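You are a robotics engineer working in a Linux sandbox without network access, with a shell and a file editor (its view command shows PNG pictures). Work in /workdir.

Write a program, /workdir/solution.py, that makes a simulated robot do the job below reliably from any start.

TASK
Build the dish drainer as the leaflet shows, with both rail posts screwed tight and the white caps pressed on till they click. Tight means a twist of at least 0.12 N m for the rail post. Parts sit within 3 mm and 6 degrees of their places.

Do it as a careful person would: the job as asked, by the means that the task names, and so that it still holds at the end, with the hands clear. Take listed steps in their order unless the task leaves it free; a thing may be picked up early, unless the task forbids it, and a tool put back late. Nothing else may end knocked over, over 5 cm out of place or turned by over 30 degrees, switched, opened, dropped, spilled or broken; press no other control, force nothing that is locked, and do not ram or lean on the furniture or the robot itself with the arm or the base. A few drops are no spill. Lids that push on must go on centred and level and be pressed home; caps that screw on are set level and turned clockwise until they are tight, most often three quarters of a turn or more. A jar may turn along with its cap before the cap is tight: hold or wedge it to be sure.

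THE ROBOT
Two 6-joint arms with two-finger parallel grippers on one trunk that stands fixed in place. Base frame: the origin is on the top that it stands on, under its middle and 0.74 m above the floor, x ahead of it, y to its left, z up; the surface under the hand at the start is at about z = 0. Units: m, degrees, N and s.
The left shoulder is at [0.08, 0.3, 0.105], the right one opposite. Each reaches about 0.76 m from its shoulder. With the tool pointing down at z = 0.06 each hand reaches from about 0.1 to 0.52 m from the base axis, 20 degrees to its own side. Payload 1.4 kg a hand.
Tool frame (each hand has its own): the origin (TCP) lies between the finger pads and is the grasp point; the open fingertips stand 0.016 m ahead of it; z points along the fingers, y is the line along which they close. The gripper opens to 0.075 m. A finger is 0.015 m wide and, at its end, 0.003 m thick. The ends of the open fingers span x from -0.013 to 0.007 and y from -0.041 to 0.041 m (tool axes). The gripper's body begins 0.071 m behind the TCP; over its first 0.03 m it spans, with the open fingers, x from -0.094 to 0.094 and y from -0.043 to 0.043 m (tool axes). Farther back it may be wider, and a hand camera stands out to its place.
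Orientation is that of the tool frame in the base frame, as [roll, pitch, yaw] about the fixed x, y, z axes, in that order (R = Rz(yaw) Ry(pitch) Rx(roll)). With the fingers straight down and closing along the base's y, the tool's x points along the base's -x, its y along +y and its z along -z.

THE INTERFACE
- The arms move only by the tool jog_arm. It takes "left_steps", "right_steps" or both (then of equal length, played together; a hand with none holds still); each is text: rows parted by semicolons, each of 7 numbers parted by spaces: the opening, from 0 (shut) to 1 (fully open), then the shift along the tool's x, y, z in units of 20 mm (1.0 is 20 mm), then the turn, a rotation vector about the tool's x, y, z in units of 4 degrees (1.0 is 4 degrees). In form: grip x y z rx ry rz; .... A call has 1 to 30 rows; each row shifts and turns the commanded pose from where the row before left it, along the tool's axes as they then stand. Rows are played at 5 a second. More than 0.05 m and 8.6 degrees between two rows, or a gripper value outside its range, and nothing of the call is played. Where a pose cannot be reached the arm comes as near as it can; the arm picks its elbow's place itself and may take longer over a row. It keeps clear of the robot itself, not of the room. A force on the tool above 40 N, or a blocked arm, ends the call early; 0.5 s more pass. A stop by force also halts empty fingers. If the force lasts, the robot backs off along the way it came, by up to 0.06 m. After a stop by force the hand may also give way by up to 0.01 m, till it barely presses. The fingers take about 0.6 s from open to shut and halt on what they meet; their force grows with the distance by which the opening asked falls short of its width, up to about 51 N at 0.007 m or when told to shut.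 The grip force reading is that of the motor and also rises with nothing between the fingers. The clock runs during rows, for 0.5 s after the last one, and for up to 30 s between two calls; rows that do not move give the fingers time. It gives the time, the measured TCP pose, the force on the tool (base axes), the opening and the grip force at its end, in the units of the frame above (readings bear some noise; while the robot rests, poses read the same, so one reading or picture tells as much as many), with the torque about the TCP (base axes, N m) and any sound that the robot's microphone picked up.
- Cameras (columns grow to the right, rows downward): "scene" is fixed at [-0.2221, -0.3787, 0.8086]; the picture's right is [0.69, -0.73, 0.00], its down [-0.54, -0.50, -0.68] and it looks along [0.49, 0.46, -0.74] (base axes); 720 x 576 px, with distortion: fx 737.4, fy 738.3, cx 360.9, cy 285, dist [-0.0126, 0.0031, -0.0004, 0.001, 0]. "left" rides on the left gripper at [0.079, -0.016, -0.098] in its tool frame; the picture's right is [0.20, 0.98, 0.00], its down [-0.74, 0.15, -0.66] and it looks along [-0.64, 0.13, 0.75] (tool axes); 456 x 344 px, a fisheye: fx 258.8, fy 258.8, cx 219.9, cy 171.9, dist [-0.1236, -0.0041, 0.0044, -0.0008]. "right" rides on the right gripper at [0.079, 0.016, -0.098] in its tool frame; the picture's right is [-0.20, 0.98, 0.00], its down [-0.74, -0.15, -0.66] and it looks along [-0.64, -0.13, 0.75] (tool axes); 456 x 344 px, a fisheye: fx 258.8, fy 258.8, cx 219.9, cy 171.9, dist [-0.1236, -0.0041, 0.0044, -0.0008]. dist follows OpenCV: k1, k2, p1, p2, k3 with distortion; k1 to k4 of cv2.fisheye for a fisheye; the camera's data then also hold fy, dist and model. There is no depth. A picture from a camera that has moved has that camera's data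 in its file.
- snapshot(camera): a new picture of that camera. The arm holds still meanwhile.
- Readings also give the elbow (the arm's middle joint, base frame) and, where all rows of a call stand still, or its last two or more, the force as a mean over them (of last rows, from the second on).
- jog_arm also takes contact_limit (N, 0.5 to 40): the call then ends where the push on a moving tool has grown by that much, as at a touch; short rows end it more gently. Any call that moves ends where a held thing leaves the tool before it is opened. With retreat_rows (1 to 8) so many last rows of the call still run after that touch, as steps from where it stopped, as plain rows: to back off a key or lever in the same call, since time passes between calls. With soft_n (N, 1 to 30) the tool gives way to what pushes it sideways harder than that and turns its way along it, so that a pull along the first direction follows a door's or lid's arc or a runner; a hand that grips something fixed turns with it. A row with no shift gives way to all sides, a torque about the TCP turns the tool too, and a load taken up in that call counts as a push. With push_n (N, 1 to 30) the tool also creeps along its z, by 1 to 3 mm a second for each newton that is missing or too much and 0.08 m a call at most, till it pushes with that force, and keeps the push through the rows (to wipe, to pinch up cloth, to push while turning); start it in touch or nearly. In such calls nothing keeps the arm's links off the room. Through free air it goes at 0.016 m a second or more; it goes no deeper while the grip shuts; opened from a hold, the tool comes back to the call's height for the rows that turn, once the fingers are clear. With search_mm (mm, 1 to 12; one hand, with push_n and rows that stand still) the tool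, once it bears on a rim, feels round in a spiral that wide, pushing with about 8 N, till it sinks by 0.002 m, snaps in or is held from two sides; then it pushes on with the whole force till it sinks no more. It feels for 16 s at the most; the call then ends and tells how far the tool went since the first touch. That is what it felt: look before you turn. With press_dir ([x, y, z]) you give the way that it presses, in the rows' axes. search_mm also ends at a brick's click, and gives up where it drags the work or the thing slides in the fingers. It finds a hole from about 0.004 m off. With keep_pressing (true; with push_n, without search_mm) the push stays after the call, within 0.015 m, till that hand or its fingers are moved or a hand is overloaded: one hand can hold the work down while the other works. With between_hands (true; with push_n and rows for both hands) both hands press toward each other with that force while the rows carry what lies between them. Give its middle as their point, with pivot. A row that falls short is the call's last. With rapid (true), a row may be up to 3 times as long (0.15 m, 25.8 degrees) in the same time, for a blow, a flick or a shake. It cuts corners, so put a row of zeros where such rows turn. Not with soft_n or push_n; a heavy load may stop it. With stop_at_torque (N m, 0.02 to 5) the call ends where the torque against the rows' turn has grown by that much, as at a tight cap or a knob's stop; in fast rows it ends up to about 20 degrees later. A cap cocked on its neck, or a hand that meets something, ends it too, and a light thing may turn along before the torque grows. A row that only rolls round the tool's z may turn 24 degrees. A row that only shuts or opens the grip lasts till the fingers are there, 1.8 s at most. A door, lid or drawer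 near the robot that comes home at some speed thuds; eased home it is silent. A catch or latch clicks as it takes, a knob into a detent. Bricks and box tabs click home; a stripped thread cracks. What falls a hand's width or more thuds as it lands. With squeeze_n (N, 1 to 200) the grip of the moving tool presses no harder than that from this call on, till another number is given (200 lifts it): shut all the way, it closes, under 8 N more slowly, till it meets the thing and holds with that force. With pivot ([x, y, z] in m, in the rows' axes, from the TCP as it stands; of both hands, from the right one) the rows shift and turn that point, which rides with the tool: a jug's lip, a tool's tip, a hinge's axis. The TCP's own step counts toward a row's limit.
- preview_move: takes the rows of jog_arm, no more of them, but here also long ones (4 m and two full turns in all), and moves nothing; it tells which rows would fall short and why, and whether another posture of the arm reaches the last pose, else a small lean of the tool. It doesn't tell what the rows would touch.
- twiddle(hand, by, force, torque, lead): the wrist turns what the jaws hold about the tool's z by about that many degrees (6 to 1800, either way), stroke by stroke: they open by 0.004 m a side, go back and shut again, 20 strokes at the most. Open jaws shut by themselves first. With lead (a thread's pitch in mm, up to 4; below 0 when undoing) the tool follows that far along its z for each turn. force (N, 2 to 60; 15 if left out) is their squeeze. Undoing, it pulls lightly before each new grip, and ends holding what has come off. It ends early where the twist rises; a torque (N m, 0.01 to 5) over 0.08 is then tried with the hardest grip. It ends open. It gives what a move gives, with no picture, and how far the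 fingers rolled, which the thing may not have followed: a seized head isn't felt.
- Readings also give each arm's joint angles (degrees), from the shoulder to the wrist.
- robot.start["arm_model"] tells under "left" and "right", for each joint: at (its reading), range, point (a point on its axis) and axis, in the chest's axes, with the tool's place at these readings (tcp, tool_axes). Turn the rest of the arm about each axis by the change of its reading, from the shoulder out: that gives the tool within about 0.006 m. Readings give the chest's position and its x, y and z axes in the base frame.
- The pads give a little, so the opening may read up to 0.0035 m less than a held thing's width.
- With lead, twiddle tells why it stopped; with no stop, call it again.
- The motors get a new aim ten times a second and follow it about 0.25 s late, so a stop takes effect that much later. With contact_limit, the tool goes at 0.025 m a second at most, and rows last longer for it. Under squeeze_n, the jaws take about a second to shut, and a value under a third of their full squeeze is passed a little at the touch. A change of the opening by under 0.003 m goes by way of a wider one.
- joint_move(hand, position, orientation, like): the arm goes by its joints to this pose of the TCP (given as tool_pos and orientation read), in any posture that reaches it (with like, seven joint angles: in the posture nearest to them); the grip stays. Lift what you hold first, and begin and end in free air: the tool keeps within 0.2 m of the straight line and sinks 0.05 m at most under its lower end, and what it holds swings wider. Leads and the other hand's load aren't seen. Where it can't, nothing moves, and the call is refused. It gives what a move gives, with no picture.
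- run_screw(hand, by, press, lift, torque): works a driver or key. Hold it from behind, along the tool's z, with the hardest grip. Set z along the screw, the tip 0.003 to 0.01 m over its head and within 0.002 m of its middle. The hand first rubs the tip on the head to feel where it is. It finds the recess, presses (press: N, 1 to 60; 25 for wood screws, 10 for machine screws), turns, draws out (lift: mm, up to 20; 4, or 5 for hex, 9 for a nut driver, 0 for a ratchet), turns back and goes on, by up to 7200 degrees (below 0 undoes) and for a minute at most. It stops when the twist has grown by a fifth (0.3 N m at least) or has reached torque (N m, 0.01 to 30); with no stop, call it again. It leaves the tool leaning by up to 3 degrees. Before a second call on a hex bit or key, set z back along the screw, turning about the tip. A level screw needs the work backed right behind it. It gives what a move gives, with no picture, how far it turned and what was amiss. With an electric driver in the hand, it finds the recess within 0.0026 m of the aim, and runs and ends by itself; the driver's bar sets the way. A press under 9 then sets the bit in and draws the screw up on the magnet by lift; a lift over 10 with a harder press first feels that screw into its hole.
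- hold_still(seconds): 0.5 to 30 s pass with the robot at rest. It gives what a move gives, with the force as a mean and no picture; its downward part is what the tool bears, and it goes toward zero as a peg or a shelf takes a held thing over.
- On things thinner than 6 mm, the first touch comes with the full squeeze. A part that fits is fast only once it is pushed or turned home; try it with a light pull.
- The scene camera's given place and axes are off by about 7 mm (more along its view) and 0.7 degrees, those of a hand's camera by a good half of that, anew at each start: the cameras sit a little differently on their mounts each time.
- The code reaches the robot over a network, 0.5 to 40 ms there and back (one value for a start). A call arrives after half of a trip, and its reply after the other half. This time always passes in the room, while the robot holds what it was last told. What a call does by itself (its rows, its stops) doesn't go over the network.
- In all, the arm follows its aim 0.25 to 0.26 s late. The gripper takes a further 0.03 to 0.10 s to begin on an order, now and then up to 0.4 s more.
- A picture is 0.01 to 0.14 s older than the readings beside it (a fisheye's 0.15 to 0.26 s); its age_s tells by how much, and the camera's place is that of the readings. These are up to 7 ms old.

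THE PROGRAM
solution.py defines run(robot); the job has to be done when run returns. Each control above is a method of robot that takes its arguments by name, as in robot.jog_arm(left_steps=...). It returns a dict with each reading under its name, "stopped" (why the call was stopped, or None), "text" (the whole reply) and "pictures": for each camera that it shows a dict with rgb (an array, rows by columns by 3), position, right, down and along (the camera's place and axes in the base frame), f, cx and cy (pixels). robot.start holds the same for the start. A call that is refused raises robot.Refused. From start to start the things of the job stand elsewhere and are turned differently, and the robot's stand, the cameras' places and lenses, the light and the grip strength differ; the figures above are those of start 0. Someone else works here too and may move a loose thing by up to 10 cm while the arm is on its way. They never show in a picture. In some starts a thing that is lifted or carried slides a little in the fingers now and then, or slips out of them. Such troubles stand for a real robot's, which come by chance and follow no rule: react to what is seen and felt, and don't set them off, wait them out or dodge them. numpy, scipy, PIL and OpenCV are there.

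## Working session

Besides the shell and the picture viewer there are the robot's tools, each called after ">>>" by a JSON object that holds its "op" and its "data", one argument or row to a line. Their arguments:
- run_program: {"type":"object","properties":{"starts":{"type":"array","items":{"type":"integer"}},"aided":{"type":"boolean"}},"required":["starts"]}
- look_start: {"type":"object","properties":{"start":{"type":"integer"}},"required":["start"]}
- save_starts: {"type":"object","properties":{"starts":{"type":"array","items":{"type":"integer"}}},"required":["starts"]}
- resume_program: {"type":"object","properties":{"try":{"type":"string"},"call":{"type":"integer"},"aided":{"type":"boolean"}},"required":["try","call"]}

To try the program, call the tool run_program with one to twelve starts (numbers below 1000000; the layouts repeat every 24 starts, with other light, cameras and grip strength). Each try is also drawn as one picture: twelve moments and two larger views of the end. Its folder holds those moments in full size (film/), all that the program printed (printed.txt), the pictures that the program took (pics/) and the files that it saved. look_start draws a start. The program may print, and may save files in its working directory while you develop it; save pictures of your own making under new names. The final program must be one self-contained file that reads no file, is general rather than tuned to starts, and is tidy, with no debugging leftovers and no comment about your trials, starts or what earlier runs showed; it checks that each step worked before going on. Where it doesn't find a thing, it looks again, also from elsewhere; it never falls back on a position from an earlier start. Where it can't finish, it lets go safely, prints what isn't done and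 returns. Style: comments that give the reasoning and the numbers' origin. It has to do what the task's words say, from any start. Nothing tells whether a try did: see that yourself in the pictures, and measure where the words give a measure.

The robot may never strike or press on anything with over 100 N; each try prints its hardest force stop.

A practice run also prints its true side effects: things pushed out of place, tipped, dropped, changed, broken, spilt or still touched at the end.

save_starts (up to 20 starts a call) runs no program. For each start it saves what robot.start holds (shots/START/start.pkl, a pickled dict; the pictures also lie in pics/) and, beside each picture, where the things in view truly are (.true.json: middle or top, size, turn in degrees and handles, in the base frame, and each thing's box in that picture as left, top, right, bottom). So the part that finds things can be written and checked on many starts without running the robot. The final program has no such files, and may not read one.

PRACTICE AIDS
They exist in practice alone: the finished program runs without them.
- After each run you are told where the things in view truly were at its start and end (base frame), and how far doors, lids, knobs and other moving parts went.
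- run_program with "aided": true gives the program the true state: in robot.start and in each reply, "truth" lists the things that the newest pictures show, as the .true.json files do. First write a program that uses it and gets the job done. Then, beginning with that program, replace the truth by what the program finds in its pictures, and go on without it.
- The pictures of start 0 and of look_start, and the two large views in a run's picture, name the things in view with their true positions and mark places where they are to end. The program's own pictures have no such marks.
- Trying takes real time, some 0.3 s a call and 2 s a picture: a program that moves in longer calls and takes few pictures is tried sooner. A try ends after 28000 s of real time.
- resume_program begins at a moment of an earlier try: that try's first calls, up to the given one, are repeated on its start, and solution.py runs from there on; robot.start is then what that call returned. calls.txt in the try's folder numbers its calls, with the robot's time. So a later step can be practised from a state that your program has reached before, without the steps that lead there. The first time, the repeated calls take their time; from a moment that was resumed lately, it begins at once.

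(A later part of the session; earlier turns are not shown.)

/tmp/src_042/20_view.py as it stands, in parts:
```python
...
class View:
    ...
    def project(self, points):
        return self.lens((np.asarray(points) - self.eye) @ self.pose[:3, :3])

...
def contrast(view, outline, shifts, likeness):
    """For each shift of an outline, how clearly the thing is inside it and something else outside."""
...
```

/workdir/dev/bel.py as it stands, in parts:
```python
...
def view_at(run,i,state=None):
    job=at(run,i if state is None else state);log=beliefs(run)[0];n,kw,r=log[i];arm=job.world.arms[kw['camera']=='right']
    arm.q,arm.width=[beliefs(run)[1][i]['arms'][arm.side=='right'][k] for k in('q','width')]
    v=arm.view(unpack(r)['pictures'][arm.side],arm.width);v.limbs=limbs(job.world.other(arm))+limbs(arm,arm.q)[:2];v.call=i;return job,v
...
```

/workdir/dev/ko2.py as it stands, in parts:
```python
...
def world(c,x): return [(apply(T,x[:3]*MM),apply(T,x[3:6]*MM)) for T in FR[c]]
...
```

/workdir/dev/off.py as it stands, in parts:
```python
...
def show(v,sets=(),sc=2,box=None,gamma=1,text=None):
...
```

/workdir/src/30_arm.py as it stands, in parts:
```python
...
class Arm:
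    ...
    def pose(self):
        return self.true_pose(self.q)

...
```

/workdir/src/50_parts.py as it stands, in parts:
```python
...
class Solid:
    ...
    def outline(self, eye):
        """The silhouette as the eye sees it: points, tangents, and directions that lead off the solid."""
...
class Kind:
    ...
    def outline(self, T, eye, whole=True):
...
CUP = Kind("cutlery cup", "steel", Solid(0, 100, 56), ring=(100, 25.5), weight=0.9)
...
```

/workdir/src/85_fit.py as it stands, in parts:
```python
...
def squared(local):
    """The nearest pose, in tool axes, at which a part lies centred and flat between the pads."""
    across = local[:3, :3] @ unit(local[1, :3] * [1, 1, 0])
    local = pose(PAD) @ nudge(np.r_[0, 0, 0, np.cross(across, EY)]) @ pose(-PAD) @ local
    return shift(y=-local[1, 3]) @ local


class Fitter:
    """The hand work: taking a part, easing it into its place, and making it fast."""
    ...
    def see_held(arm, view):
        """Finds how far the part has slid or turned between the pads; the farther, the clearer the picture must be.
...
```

```bash
cd /workdir; cat dev/bel.py; timeout 500 python3 dev/rep.py 042_start94
```

```text
# exec after off.py: job at the believed state after a call
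_C={}
def beliefs(run):
    if run not in _C: _C.clear();log=load_log(rundir(run));_C[run]=log,pickle.load(open(f'/tmp/rep/{run}.pkl','rb')),Job(Logged(None,log[:1]))
    return _C[run]
def at(run,i):
    log,B,job=beliefs(run);b=B[i];w=job.world
    for a,x,g in zip(w.arms,b['arms'],b['grey']): a.__dict__.update(x);a.held=None;a.anchored=True;job.eyes.grey[a]=g
    def K(k):
        if isinstance(k,str): return globals()[k]
        ss=[Solid(0,1,1) for _ in k];[s.__dict__.update(x) for s,x in zip(ss,k)];return Kind('obstacle',None,*ss)
    w.things=[Thing(K(t[0]),t[1]) for t in b['things']];w.table=w.things[0];w.unseen=[wall(b['unseen'][0])] if len(b['unseen'])==1 else World(job.robot).unseen
    for th,t in zip(w.things,b['things']):
        th.fitted=t[2];p=t[3]
        if isinstance(p,str): p=w.arms[p=='right'];p.held=th
        elif p is not None: p=w.things[p]
        th.put(t[1],p)
    job.survey.base=w.of(BASE)[0];job.eyes.calibration=c=Calibration(w.arms,job.survey.base.pose);job.planner.shunned=[]
    k=max(j for j in B if j<=i and B[j]['cal']);c.state,c.doubt=[x.copy() for x in B[k]['cal']];job.site=b['site']
    return job
def view_at(run,i,state=None):
    job=at(run,i if state is None else state);log=beliefs(run)[0];n,kw,r=log[i];arm=job.world.arms[kw['camera']=='right']
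    arm.q,arm.width=[beliefs(run)[1][i]['arms'][arm.side=='right'][k] for k in('q','width')]
    v=arm.view(unpack(r)['pictures'][arm.side],arm.width);v.limbs=limbs(job.world.other(arm))+limbs(arm,arm.q)[:2];v.call=i;return job,v
def overlay(run,i,sc=3,box=None,gamma=.8):
    job,v=view_at(run,i);w=job.world;base=job.survey.base
    sets=[np.concatenate([v.project(apply(base.pose,hole_outline(h,INSERT_RADIUS if k>12 else HOLE_RADIUS,16)[0])) for k,h in enumerate(HOLES)]+[v.project(apply(base.pose,top_outline(BOARD,.01)[0]))])]
    o=[v.project(t.kind.outline(t.pose,v.eye)[0]) for t in w.things if t.kind in GRIPS or t.kind in SLOTS]
    return show(v,sets+[np.concatenate(o)],sc,box,gamma,text=f'{run[4:]} {i}')
def true_of(run,i,name,near):
    ts=[t for t in beliefs(run)[0][i][2].get('truth',[]) if name in t['name']]
    return min(ts,key=lambda t:norm(np.array(t['centre'])-near)) if ts else None
042_start94 921 958
```

```bash
cd /workdir; cat > /tmp/a.py <<'E'
exec(open('/workdir/dev/off.py').read());exec(open('/workdir/dev/bel.py').read())
run='042_start94'
job,v=view_at(run,462,461);arm=job.world.arms[0];cup=arm.held
e=arm.pose@squared(cup.local);o0=v.project(CUP.outline(e,v.eye)[0])
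print(len(o0),contrast(v,CUP.outline(e,v.eye),np.zeros((1,3)),None))
Fitter.see_held(arm,v);o1=v.project(CUP.outline(cup.pose,v.eye)[0])
print(len(o1),contrast(v,CUP.outline(cup.pose,v.eye),np.zeros((1,3)),None))
cv2.imwrite('/workdir/v/m.png',show(v,[o0,o1],1.8,gamma=.6))
E
python3 /tmp/a.py
```

```text
73 [7.49]
[0]   held 0.76 [15.97 48.37  0.1 ] [  0.     0.01 -35.65]
73 [-2.45]
```

View /workdir/v/m.png

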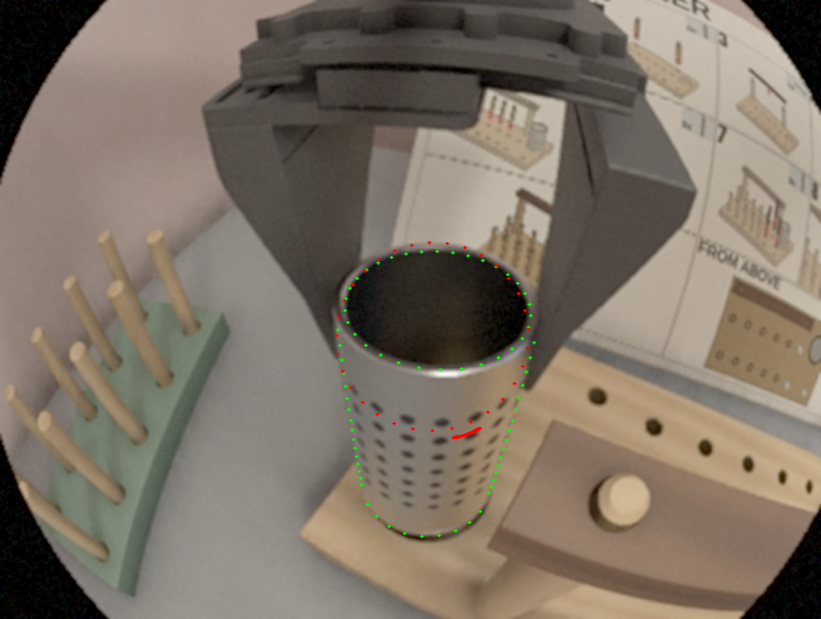

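```bash
cd /workdir; ls; wc -l src/*
```

```text
__pycache__
build.sh
cal.pkl
dev
final.sh
kin.py
mont.py
old
pics
runs
shots
solution.py
src
start0
v
vis0.py
    10 src/05_head.py
    96 src/10_geom.py
   133 src/20_view.py
   308 src/30_arm.py
   154 src/40_base.py
   201 src/50_parts.py
   231 src/60_world.py
   269 src/70_find.py
   288 src/75_survey.py
   261 src/80_plan.py
   340 src/85_fit.py
   125 src/90_job.py
  2416 total
Run 026 (starts 0,1,2,4,5,6,7,10,17,22): 7/10 complete (17: rail, 1 and 5: a cap). /tmp/src_026
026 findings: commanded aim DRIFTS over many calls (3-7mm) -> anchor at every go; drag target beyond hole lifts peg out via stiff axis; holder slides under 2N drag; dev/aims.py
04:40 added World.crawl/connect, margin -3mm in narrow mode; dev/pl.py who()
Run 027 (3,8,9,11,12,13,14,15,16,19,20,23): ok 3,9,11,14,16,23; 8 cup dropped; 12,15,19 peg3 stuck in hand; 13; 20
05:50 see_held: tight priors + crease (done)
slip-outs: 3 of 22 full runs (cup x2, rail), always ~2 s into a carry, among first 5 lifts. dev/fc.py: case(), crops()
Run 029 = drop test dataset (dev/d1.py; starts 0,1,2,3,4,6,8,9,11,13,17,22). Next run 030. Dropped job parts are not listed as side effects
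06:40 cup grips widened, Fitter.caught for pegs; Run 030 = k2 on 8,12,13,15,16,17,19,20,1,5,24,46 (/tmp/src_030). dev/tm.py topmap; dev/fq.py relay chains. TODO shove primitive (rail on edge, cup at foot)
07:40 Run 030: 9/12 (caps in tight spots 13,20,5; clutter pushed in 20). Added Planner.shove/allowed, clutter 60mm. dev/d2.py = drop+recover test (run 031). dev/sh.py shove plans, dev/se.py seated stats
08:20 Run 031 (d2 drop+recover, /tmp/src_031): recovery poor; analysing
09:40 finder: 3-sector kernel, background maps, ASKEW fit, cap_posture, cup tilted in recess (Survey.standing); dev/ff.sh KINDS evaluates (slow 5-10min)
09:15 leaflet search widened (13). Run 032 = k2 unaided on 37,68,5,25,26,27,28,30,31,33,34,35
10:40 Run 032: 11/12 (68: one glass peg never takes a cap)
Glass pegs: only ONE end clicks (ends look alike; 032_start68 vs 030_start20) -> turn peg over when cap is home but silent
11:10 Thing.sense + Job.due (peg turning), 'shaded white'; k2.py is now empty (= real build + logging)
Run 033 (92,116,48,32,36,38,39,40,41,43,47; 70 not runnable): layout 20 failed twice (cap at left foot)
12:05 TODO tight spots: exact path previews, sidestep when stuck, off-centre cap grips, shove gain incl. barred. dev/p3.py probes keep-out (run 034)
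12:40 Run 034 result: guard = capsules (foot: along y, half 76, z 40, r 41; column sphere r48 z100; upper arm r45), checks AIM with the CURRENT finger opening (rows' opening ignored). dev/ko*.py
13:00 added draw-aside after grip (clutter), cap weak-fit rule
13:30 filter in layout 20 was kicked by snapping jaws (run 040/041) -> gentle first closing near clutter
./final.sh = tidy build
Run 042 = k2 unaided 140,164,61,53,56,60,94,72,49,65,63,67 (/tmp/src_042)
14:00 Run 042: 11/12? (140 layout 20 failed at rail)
```

```bash
cd /workdir; cat src/85_fit.py
```

```text
# ---------------------------------------------------------------- fitting parts

# A leaning end catches in its hole from 0 to 10 mm short of it, and up to 2 mm beside it.
# Where it lands, try by try (mm along and across the drag):
LANDINGS = [(-5, 0), (-8, 0), (-6, 1.5), (-6, -1.5), (-2, 0), (-11, 0)]
PAD_TORQUE = 0.125          # N m; half of what turns a part between the pads
PEG_SWAY = 7.0              # mm; how far the top of a glass peg gives way in its loose hole
PUSHES = (6.0, 15.0, 22.0)  # N; most parts sink under the first, and a cap clicks at about 12 N
MAX_BEND = 10 * DEG         # the farthest that a push may take a joint's aim from the joint
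GENTLE_SQUEEZE = 6.0        # N; under 8 N the jaws shut slowly
FULL_SQUEEZE = 200.0        # the number that lifts the limit, which leaves about 51 N
SCREW_SQUEEZE = 42.0        # N; the pads slip round a post at about 0.3 N m then, which is tight and spares the thread
TIGHT = 0.14                # N m beyond the wrist's own friction; the task asks for 0.12
SEATED = 2.2 * MM           # the task allows 3 mm, and the pictures tell a height to within 1 mm


def squared(local):
    """The nearest pose, in tool axes, at which a part lies centred and flat between the pads."""
    across = local[:3, :3] @ unit(local[1, :3] * [1, 1, 0])
    local = pose(PAD) @ nudge(np.r_[0, 0, 0, np.cross(across, EY)]) @ pose(-PAD) @ local
    return shift(y=-local[1, 3]) @ local


class Fitter:
    """The hand work: taking a part, easing it into its place, and making it fast."""

    def __init__(self, world, eyes, survey, planner):
        self.world, self.eyes, self.survey, self.planner = world, eyes, survey, planner

    def take(self, carry):
        """Grips a part; tells False, before touching it, if it has to be planned for anew."""
        part, arm, kind = carry.part, carry.arm, carry.part.kind
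        planned = carry.place @ carry.hold
        grasp = inverse(part.pose) @ planned
        self.world.go(arm, arm.joints_for(shift(z=clear_above(part, planned)) @ planned), carry.opening)
        if not self.survey.sight(part, [self.eyes.look(arm)]) > STILL_THERE:
            self.survey.doubt(part)
        tool = part.pose @ grasp
        if norm((tool - planned)[:3, 3]) > 9 * MM:
            return False
        spare = apply(tool, FINGERTIPS)[:, 2].min() - part.skin[:, 2].min()
        # A low part leaves no room for an error in height, so the fingertips go on till they touch what it lies on.
        rises = np.r_[np.arange(clear_above(part, tool), 14 * MM, -7 * MM), np.array([11, 8, 6, 5]) * MM]
        arm.settle(arm.joints_for(shift(z=rises + max(-spare, 0)) @ tool), PAD)
        arm.move(arm.joints_for(shift(z=np.linspace(4 * MM + max(-spare, 0), -(spare + 2 * MM) * (spare < 8 * MM), 4)) @ tool))
        trace('  at', apply(inverse(arm.pose), tool[:3, 3]) * 1000, 'tips', (apply(arm.pose, FINGERTIPS)[:, 2].min() - part.skin[:, 2].min()) * 1000, arm.force)
        # Jaws that snap shut would kick the part into a foreign thing beside it.
        room = self.world.distances(part.skin, self.survey.clutter, FAR).min()
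        if room < CLEARANCE:
            arm.grip(0.0, squeeze_n=GENTLE_SQUEEZE)
        arm.grip(0.0, squeeze_n=FULL_SQUEEZE)
        trace('  gripped', arm.width * 1000, arm.reply[arm.side + '_gripper_force'])
        if not arm.grips(kind):
            self.survey.doubted.append(part)
            self.survey.missed.append(part.middle)
            raise Setback(f"the {kind.name} is not between the fingers")
        # The jaws centre the part and square it to their pads.
        local = inverse(arm.pose) @ tool
        local = pose(local[:3, 3] * [1, 0, 1]) @ spin(1, turn_of(local)[1]) @ inverse(carry.hold)
        part.put(arm.pose @ local, arm)
        arm.held = part
        # A part that touches such a thing could catch under it as it rises, so it is first drawn aside.
        if room < 2 * MM:
            q = arm.joints_for(pose(circle(15 * MM, 12, 12 * MM)) @ arm.pose)
            q = np.r_[[arm.q], q[arm.room(q) > 0]]
            arm.move(np.linspace(arm.q, q[self.world.clearance(arm, q).argmax()], 7)[1:])
            trace('  drawn aside', self.world.clearance(arm, q[:1]) * 1000, self.world.clearance(arm, arm.q[None]) * 1000)
        return True

    def shove(self, part):
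        """Pushes a part that cannot be gripped as it lies, and has it looked for afterward; tells False if it cannot."""
        (arm, path), before = self.planner.shove(part), part.middle
        self.survey.missed.append(before)
        if not arm:
            return False
        hover, _, start, _, end = path
        self.world.go(arm, arm.joints_for(hover), SHOVE_OPENING)
        self.survey.sight(part, [self.eyes.look(arm)])
        amends = np.clip((part.middle - before) * [1, 1, 0], -4 * MM, 4 * MM)
        arm.settle(arm.joints_for(pose(amends + np.linspace(hover - start, 0, 9)[:, :3, 3]) @ start), PAD)
        self.survey.lose(part)
        arm.move(arm.joints_for(pose(amends + np.outer(np.r_[np.linspace(0, 1, 20), 0.95, 0.9], (end - start)[:3, 3])) @ start))
        return True

    @staticmethod
    def see_held(arm, view):
        """Finds how far the part has slid or turned between the pads; the farther, the clearer the picture must be.

        The camera sits to one side of the jaws, so the knowledge that they centre the part also tells its distance.
        """
        part, kind, tool = arm.held, arm.held.kind, arm.pose
        expected, trials = tool @ squared(part.local), []
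        along = expected[:3, 2 if kind.round else 0]
        frame = pose(apply(tool, PAD), np.c_[along, np.cross(tool[:3, 1], along), tool[:3, 1]])

        def moved(x):
            return frame @ nudge(x) @ inverse(frame)

        # Shifts along the part, sideways on the pads and toward one pad, then turns about these.
        spread = np.array([1.3 * MM, 1.2 * MM, 0.2 * MM, 0.1 * DEG, 0.2 * DEG, 1.2 * DEG])
        if kind is CAP:
            # It was gripped with the fingertips on the table, and has no lever.
            spread[[0, 1, 2, 5]] = MM, 2 * MM, 0.12 * MM, 0.3 * DEG
        slides = grid(np.linspace(-1, 1, 41) * min(kind.half.max() / 2, 25 * MM), np.arange(-8, 9, 2) * MM, [0])
        for turn in [0] if kind is CAP else np.arange(-36, 37, 1.5) * DEG:
            shifts = apply(spin(2, turn), slides)
            rarity = np.log1p((slides / spread[:3]) ** 2).sum(1) + np.log1p((turn / spread[5]) ** 2)
            outline = kind.outline(moved([0, 0, 0, 0, 0, turn]) @ expected, view.eye)
            scores = contrast(view, outline, shifts @ frame[:3, :3].T, None) - (1.5 if kind is CAP else 0.8) * rarity
            trials.append((scores.max(), np.r_[shifts[scores.argmax()], 0, 0, turn]))
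        start = max(trials, key=lambda trial: trial[0])[1]
        outline = placed(inverse(moved(start)), kind.outline(moved(start) @ expected, view.eye))
        x, _, hits = fit_edges(view, lambda x: placed(moved(x), outline), np.hypot(spread, start), None, (2, 1.5), start)
        trace('  held', hits.sum() / (len(hits) + 3), (apply(moved(x) @ expected, part.kind.low * EZ) - apply(expected, part.kind.low * EZ)) @ frame[:3, :3] * 1000, x[3:] / DEG)
        part.put(moved(x) @ expected if hits.sum() > 0.4 * len(hits) + 2 else expected, arm)

    def approach(self, arm, site, way):
        """Brings the held part over its place, and looks at both. way(place, side) gives the part's pose there."""
        part = arm.held
        (cost,), (place,), (side,) = self.planner.stances(arm, part, site, inverse(part.local)[None])
        if np.isinf(cost):
            raise Setback(f"the {part.kind.name} cannot be placed as it is held")
        turn = inverse(site.pose) @ place
        self.world.go(arm, arm.joints_for(way(place, side) @ inverse(part.local)))
        view = self.eyes.look(arm)
        if site.parent and self.survey.sight(site.parent, [view]) < STILL_THERE:
            self.survey.doubt(site.parent)
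        # The dark holes behind the part's end look much like that end, so their rims are blanked out.
        for hole in sites(site.parent) if site.parent else []:
            if hole.kind not in (CAP, RAIL):
                rim = circle(hole.kind.solids[-1].half[0] + 0.4 * MM, 24, hole.kind.low + hole.depth)
                cv2.polylines(view.open, [np.round(view.project(apply(hole.pose, rim))).astype(np.int32)], True, 0, 2)
        self.see_held(arm, view)
        return site.pose @ turn, side

    def set_down(self, arm, site):
        """Lowers the held part onto the table till it rests there."""
        place = self.approach(arm, site, lambda place, _: shift(z=HOVER) @ place)[0]
        rises = np.array([11, 8, 5, 2, 0, -2, -3]) * MM
        arm.move(arm.joints_for(shift(z=rises) @ place @ inverse(arm.held.local)))

    def offer(self, arm, site, landing):
        """Starts the held part in its place; tells whether it went in.

        Holes have no lead-in and the arm is good to a millimetre or two only. So the part lands leaning, short of
        its place, is dragged till its low edge catches, and is stood up there with a little wiggle.
        """
        part, kind = arm.held, arm.held.kind

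        def axes(place, side):
            """Along the drag, across it, and up."""
            toward = drag_of(kind, place @ leaning(kind, side))
            return np.array([toward, np.cross(EZ, toward), EZ])

        def poses(place, side, rows):
            """Rows give the lower end's way along the drag and height over the rim in mm, and the share of the lean."""
            return np.array([pose([way, landing[1], height + site.depth / MM] @ axes(place, side) * MM)
                             @ place @ leaning(kind, side * share) for way, height, share in rows])

        stance = self.approach(arm, site, lambda *stance: poses(*stance, [(landing[0], HOVER / MM, 1)])[0])
        self.eyes.calibration.loosen(1.5 * MM)
        frame, end = axes(*stance), apply(part.local, kind.low * EZ)

        def path(rows):
            return arm.joints_for(poses(*stance, rows) @ inverse(part.local))

        def move(rows, forces=np.zeros(3), still=0):
            """Gives where the lower end has got to, in mm."""
            arm.move(path(rows), forces=forces @ frame, point=end, still=still)
            gap = frame @ (apply(arm.pose, end) - apply(site.pose, (kind.low + site.depth) * EZ)) / MM
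            trace('    end', gap, frame[:2] @ part.pose[:3, 2] / DEG, frame @ arm.force)
            return gap

        give, sway = frame @ arm.give(end) @ frame.T, PEG_SWAY * (kind is CAP)
        trace('  offer side', stance[1], landing, 'give', give[2] * 1000, np.diag(give)[:2] * 1000, 'lever', norm(end - PAD) * 1000, 'K', np.linalg.inv(give)[2] / 1000)
        arm.settle(path([(landing[0], z, 1) for z in (11, 8, 6, 5)]), end)
        landed = move([(landing[0], z, 1) for z in (3, 1, -0.5, -2)])
        ways = np.linspace(min(landed[0], -2), 3 + sway, 5 + int((max(-landed[0], 0) + sway) / 2))[1:]
        # The holders are so light that they slide under a newton or so.
        pull = np.clip(PAD_TORQUE / norm(end - PAD), 1.3, 2.0) if site.parent.kind is BASE else 0.7
        drag = pull * np.minimum(0.5 + 0.25 * np.arange(len(ways)), 1)
        # The wrist is soft, and the line from it to the end is stiff. That turns a push along the drag, or an aim
        # beyond where the end has caught, into a rise; the downward force has to outweigh both.
        lift = np.linalg.inv(give)[2, 0] * np.maximum(ways + 2 - sway, 0) * MM
        down = np.clip(np.maximum((drag * give[2, 0] + 3.5 * MM) / give[2, 2], 1.1 * pull + lift), 1.1 * pull, 6)
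        steer = np.clip((landing[1] - landed[1]) / max(-landed[0], 3), -0.4, 0.4)
        across = steer * drag + 0.3 * (-1) ** np.arange(len(ways))
        dragged = move([(way, landed[2] - 1, 1) for way in ways], np.c_[drag, across, -down], 1)
        if dragged[0] > 9 + 1.5 * sway and dragged[2] > landed[2] - 2:
            return False
        depth, lean = landed[2] - np.arange(3, 10), np.maximum(np.linspace(0.8, -0.4, 7), 0)
        wiggle = np.c_[[0.8, 0.8, 0.8, 0.6, 0.4, 0, 0], [0.4, -0.4] * 3 + [0]] * pull
        stood = move(np.c_[(1 + sway) * (lean > 0.1), depth, lean], np.c_[wiggle, np.full(7, -max(down[-1], 2 * pull, 2.5))])
        # Even beside its hole, the end's middle comes down by the height of its low edge.
        sunk = max(landed[2], -0.5) - stood[2] - kind.half[1] * LEANS[kind][1] / MM
        return sunk > 3.5 and (kind is CUP or norm(stood[:2]) < 14)

    def press(self, arm, site):
        """Pushes the started part home along its axis, so that the loose base is not shoved; tells whether it is in."""
        part, kind = arm.held, arm.held.kind
        point = apply(part.local, kind.low * EZ)
        start, rounds = apply(arm.pose, point), np.r_[circle(1, 3), -circle(1, 3), np.zeros((3, 3))]

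        def height():
            return (part.pose - site.pose)[2, 3]

        for count, push in enumerate(PUSHES):
            # A cap takes its swaying peg back upright. The others go straight down from where their hole has led them.
            end = apply(arm.pose, point)
            home = np.r_[site.pose[:2, 3] if kind is CAP else end[:2], end[2] - max(height(), MM)]
            ends = end + np.outer([0.4, 0.7] + [1] * 7, home - end)
            # A little sideways force that goes round, and then some rocking, frees a part that has jammed askew.
            turns = Rotation.from_rotvec(np.cross(part.pose[:3, 2], EZ) + 2 * DEG * count * rounds).as_matrix()
            push = min(push, MAX_BEND / np.abs(arm.rates(arm.q, point)[2] / STIFFNESS).max())
            forces = np.outer(np.r_[np.linspace(4, push, 4), [push] * 4, push / 2], -EZ) + rounds
            path = arm.joints_for(pose(ends, turns) @ pose(-end) @ arm.pose)
            arm.move(np.r_[path, path[-1:]], forces=np.r_[forces, [-2 * EZ]], point=point)
            trace('  pressed', push, (part.pose - site.pose)[:3, 3] * 1000, part.pose[:2, 2] / DEG, arm.force, self.clicked())
            if kind is not CAP and norm((apply(arm.pose, point) - start)[:2]) > 12 * MM + norm((start - site.pose[:3, 3])[:2]):
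                return False
            if self.clicked() if kind is CAP else abs(height()) < 2.5 * MM:
                return True
            if height() < (-9 if kind is CAP else 0) * MM:
                break
        if kind is CAP and abs(height()) < 4 * MM:
            # Only a peg's top holds a cap, so one that goes home without a click speaks for the peg being upside down.
            peg = min(self.world.of(GLASS_PEG), key=lambda each: norm(each.middle - site.middle))
            peg.sense = max(peg.sense - 1, -1)
            if peg.sense < 0:
                peg.fitted = False
                raise Setback("the cap does not click on this end of the glass peg")
        return abs(height()) < 7 * MM and kind is not CAP

    def clicked(self):
        """Whether a click has been heard since the last part was fitted."""
        return any(arm.clicked for arm in self.world.arms)

    @staticmethod
    def caught(arm):
        """Whether the held rod's lower end is in a hole. Its height does not prove that, as it may have slid in the jaws.

        Light pushes from side to side move an end that stands beside its hole by 9 mm or more, else by half of that at most.
        """
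        part, rest, reached = arm.held, np.tile(arm.q, (3, 1)), []
        for push in (1.3, -1.3, 0):
            arm.move(rest, forces=push * arm.pose[:3, 1] - 0.5 * EZ, point=part.local[:3, 3])
            reached.append(apply(part.pose, part.kind.low * EZ))
        trace('  wiggled', part.kind.name, norm(reached[0] - reached[1]) * 1000)
        return norm(reached[0] - reached[1]) < 7 * MM

    @staticmethod
    def start_thread(arm, site):
        """Turns the post a little under a push, after which it stands by itself; tells whether it is low enough for that."""
        post, turns = arm.held, spin(2, -np.arange(STROKE_STEP, FIRST_TURN + DEG, STROKE_STEP))
        place, stud = shift(z=THREAD) @ site.pose @ spin(2, yaw_of(inverse(site.pose) @ post.pose)), post.local[:3, 3]
        arm.move(arm.joints_for(place @ turns @ inverse(post.local)), forces=-PUSHES[0] * EZ, point=stud, still=1)
        trace('  started', (post.pose - site.pose)[:3, 3] * 1000, arm.force)
        return (post.pose - site.pose)[2, 3] < THREAD + 5 * MM

    def fasten(self, arm, site):
        """Makes a started part safe to let go of; tells whether it is."""
        kind = arm.held.kind
        home = self.start_thread(arm, site) if kind is POST and site.final else self.press(arm, site)
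        return home and (kind not in RODS or not site.final or self.caught(arm))

    def place(self, arm, site):
        """Puts the held part in a place and lets go of it. If it will not go in, it is put down to be taken anew."""
        part = arm.held
        if not site.depth:
            self.set_down(arm, site)
        elif not (site.has(part) and self.fasten(arm, site)):
            if not any(self.offer(arm, site, landing) and self.fasten(arm, site) for landing in LANDINGS):
                self.planner.shun(arm, arm.q)
                if site.final:
                    self.put_down(arm)
                raise Setback(f"the {part.kind.name} does not go into its place")
        arm.grip(part.kind.width + PLAY)
        part.put(site.pose @ part.kind.end_over_end if part.sense < 0 else site.pose, site.parent)
        part.sense, arm.held = abs(part.sense), None

    def put_down(self, arm):
        part, hold = arm.held, inverse(arm.held.local)[None]
        self.place(arm, min(self.planner.relays(part), key=lambda site: self.planner.stances(arm, part, site, hold)[0][0]))

    def screw(self, post):
        """Turns the started post clockwise, stroke by stroke, till it is down and two strokes running find it tight."""
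        (arm, stroke), opening = self.planner.swing(post), POST.width + PLAY
        trace('  stroke', arm.side, len(stroke), np.arcsin(norm(stroke[0][:2, 2])) / DEG)
        self.world.go(arm, arm.joints_for(post.pose @ stroke[0]), opening)
        friction, tight = 0.08, 0
        # The thread takes about four turns.
        for count in range(int(2400 * DEG / ((len(stroke) - 1) * STROKE_STEP))):
            self.eyes.calibration.loosen(1.5 * MM)
            view = self.eyes.look(arm)
            if self.survey.sight_base(view) < STILL_THERE:
                self.survey.doubt(post.parent)
            if tight >= (5 if self.height(post, [view]) > SEATED else 2):
                return
            path = arm.joints_for(post.pose @ stroke)
            arm.grip(0.0, squeeze_n=SCREW_SQUEEZE)
            if not arm.grips(POST):
                self.survey.doubted.append(post)
                raise Setback("the post is not between the fingers")
            arm.move(path[1:], forces=-(2.0 if count else 5.0) * EZ, point=inverse(stroke[0])[:3, 3])
            tight = tight + 1 if arm.twist > friction + TIGHT else 0
            trace('  turned', arm.twist, friction, arm.force, (arm.pose - post.pose @ stroke[-1])[:3, 3] * 1000, arm.reply.get('heard'))
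            arm.grip(opening)
            arm.move(path[-2::-1], still=1)
            # The way back, with open jaws, shows the wrist's own friction.
            friction = (friction + max(-arm.twist, 0.06)) / 2
        raise Setback("the post does not get tight")

    def height(self, part, views):
        """How far the worst point of a part on the base is above its place; not a number if the pictures do not show it."""
        frame = pose(part.pose[:3, 3], np.c_[EZ, EX, EY])
        spread = np.array([6 * MM, 0.3 * MM, 0.3 * MM, 0.3 * DEG, DEG, DEG])
        place, support = self.eyes.fit(part, views, (7 * MM, 0.1 * MM), spread, True, frame, 6 * MM)
        trace('  seated', support, (place - part.pose)[:3, 3] * 1000, place[:2, 2] / DEG)
        return (apply(place, part.kind.skin()) - part.skin)[:, 2].max() if support > 0.55 else np.nan

    def confirm(self, arm, part):
        """Checks that a part sits in its place: a cap by its click, the others by two pictures, or by more."""
        if part.kind is CAP:
            if not self.clicked():
                raise Setback("the cap has not clicked")
            return
        views = [self.eyes.look(arm)]
        self.world.rise(arm)
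        for look in (lambda: [self.eyes.look(arm)], lambda: self.eyes.tour(part.skin[::5], 3)):
            views += look()
            self.survey.sight(part.parent, views[-3:])
            height = self.height(part, views)
            # A height that stays when the part has been pressed again is the pictures' error.
            if -2 * SEATED < height < min(SEATED + MM * self.survey.vouched.count(part), 2 * SEATED):
                return
        part.put(shift(z=np.nan_to_num(height)) @ part.pose, part.parent)
        self.survey.doubted.append(part)
        raise Setback(f"the {part.kind.name} is not seen to sit in its place")
```

```bash
cd /workdir; cat src/90_job.py
```

```text
# ---------------------------------------------------------------- the job

TRIES = 16      # for each step; a regrasp, or a part that is found elsewhere, also takes one


class Job:
    def __init__(self, robot):
        self.robot, self.world, self.goals = robot, World(robot), []
        for arm in self.world.arms:
            arm.find_mount(robot.start["pictures"][arm.side])
        self.eyes = Eyes(self.world, robot.start["pictures"])
        self.survey, self.planner = Survey(self.world, self.eyes), Planner(self.world)
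        self.fitter = Fitter(self.world, self.eyes, self.survey, self.planner)

    def persist(self, step, *arguments):
        """Repeats a step till it tells that it is done; after a setback, it goes on from how things are then."""
        self.planner.shunned, self.survey.vouched, self.survey.missed = [], [], []
        for _ in range(TRIES):
            try:
                self.regroup()
                if step(*arguments):
                    return True
            except (Setback, self.robot.Refused, ValueError) as setback:    # ValueError: a search or a fit came up empty
                import traceback; isinstance(setback, ValueError) and traceback.print_exc(limit=-3)  # trace
                trace('SETBACK')
                print(f"Setback: {setback}.")
                self.planner.shun(*self.world.latest)
        return False

    def regroup(self):
        """Frees the hands of what they are not meant to hold, and looks for what has slipped out or is in doubt."""
        for arm in self.world.arms:
            part = arm.held
            if part and not arm.grips(part.kind):
                print(f"The {part.kind.name} has slipped out of the {arm.side} hand.")
                arm.held = None
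                self.survey.lose(part)
            if not arm.held and not arm.opening:
                arm.grip(arm.width + PLAY)
        self.survey.resolve()

    def due(self):
        """The places that have no fitted part, in the leaflet's order."""
        return [goal for goal in self.goals if not any(part.fitted and goal.has(part) for part in self.world.of(goal.kind))]

    def advance(self, goal):
        """Carries a part to the goal, or nearer to it; tells whether it is another goal's turn then."""
        world, fitter, base = self.world, self.fitter, goal.parent
        if goal is not self.due()[0]:
            return self.withdraw()
        parts = [part for part in world.of(goal.kind) if not part.fitted]
        if not parts:
            self.survey.locate(Thing(goal.kind, goal.pose))
            return False
        # What is in a hand, or on the base but not fitted, comes first; else the parts near the robot do.
        parts.sort(key=lambda part: norm(part.middle[:2] - OPEN_SPOT))
        on_base = [part for part in parts if part.parent is base or world.distances(part.skin, [base], FAR).min() < 2 * MM]
        parts = [part for part in parts if part.parent in world.arms] or on_base or parts
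        part, arm = parts[0], None
        if not (goal.kind is POST and part.parent is base and goal.has(part)):
            carry = self.planner.choose(parts, goal)
            if not carry:
                self.rearrange(part)
                return False
            if carry.cost > CRAMPED and len(self.planner.shunned) > 1 and not carry.part.parent and fitter.shove(carry.part):
                return False
            part, arm = carry.part, carry.arm
            trace(goal.kind.name, arm.side, 'pitch', np.arctan2(carry.hold[0, 2], -carry.hold[2, 2]) / DEG, 'cost', self.planner.cost, part.middle * 1000, 'to', carry.site.middle * 1000, 't', arm.reply['clock'])
            if not arm.held and not fitter.take(carry):
                return False
            fitter.place(arm, carry.site)
            if carry.site is not goal:
                return False
        if goal.kind is POST:
            fitter.screw(part)
        else:
            fitter.confirm(arm, part)
        part.fitted = True
        for arm in world.arms:
            arm.clicked = False
        return True

    def rearrange(self, part):
        """Changes how a part is held or where it lies, since no carry suits it."""
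        thing = part.parent or part
        if thing in self.world.arms:
            self.fitter.put_down(thing)
        elif not self.fitter.shove(thing):
            self.survey.lose(part)
            raise Setback(f"the {part.kind.name} is out of reach")

    def withdraw(self):
        """Puts down what is still in a hand, and takes the hands away."""
        for arm in sorted(self.world.arms, key=lambda arm: -sweep(arm.q, PARKED)):
            if arm.held:
                self.fitter.put_down(arm)
            self.world.park(arm)
        return True

    def build(self):
        """Gives the names of the parts that are not fitted."""
        if not self.survey.base and not self.persist(self.survey.first_look):
            return ["all parts"]
        self.goals, latest = sites(self.survey.base), None
        # Each glass peg may have to be turned over, and its cap to be brought again; twice at the most.
        for _ in range(len(self.goals) + 4 * STOCK[GLASS_PEG]):
            if not self.due():
                break
            goal = self.due()[0]
            checkpoint(self)  # trace
            if latest and (goal.kind is not latest or goal.kind in (POST, CAP)):
                self.persist(self.survey.review)
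            if not self.persist(self.advance, goal):
                break
            latest = goal.kind
        return [goal.kind.name for goal in self.due()]


def run(robot):
    job = Job(robot)
    missing = job.build()
    job.persist(job.withdraw)
    print(f"Not fitted: {', '.join(missing)}." if missing else "The dish drainer is built.")
```

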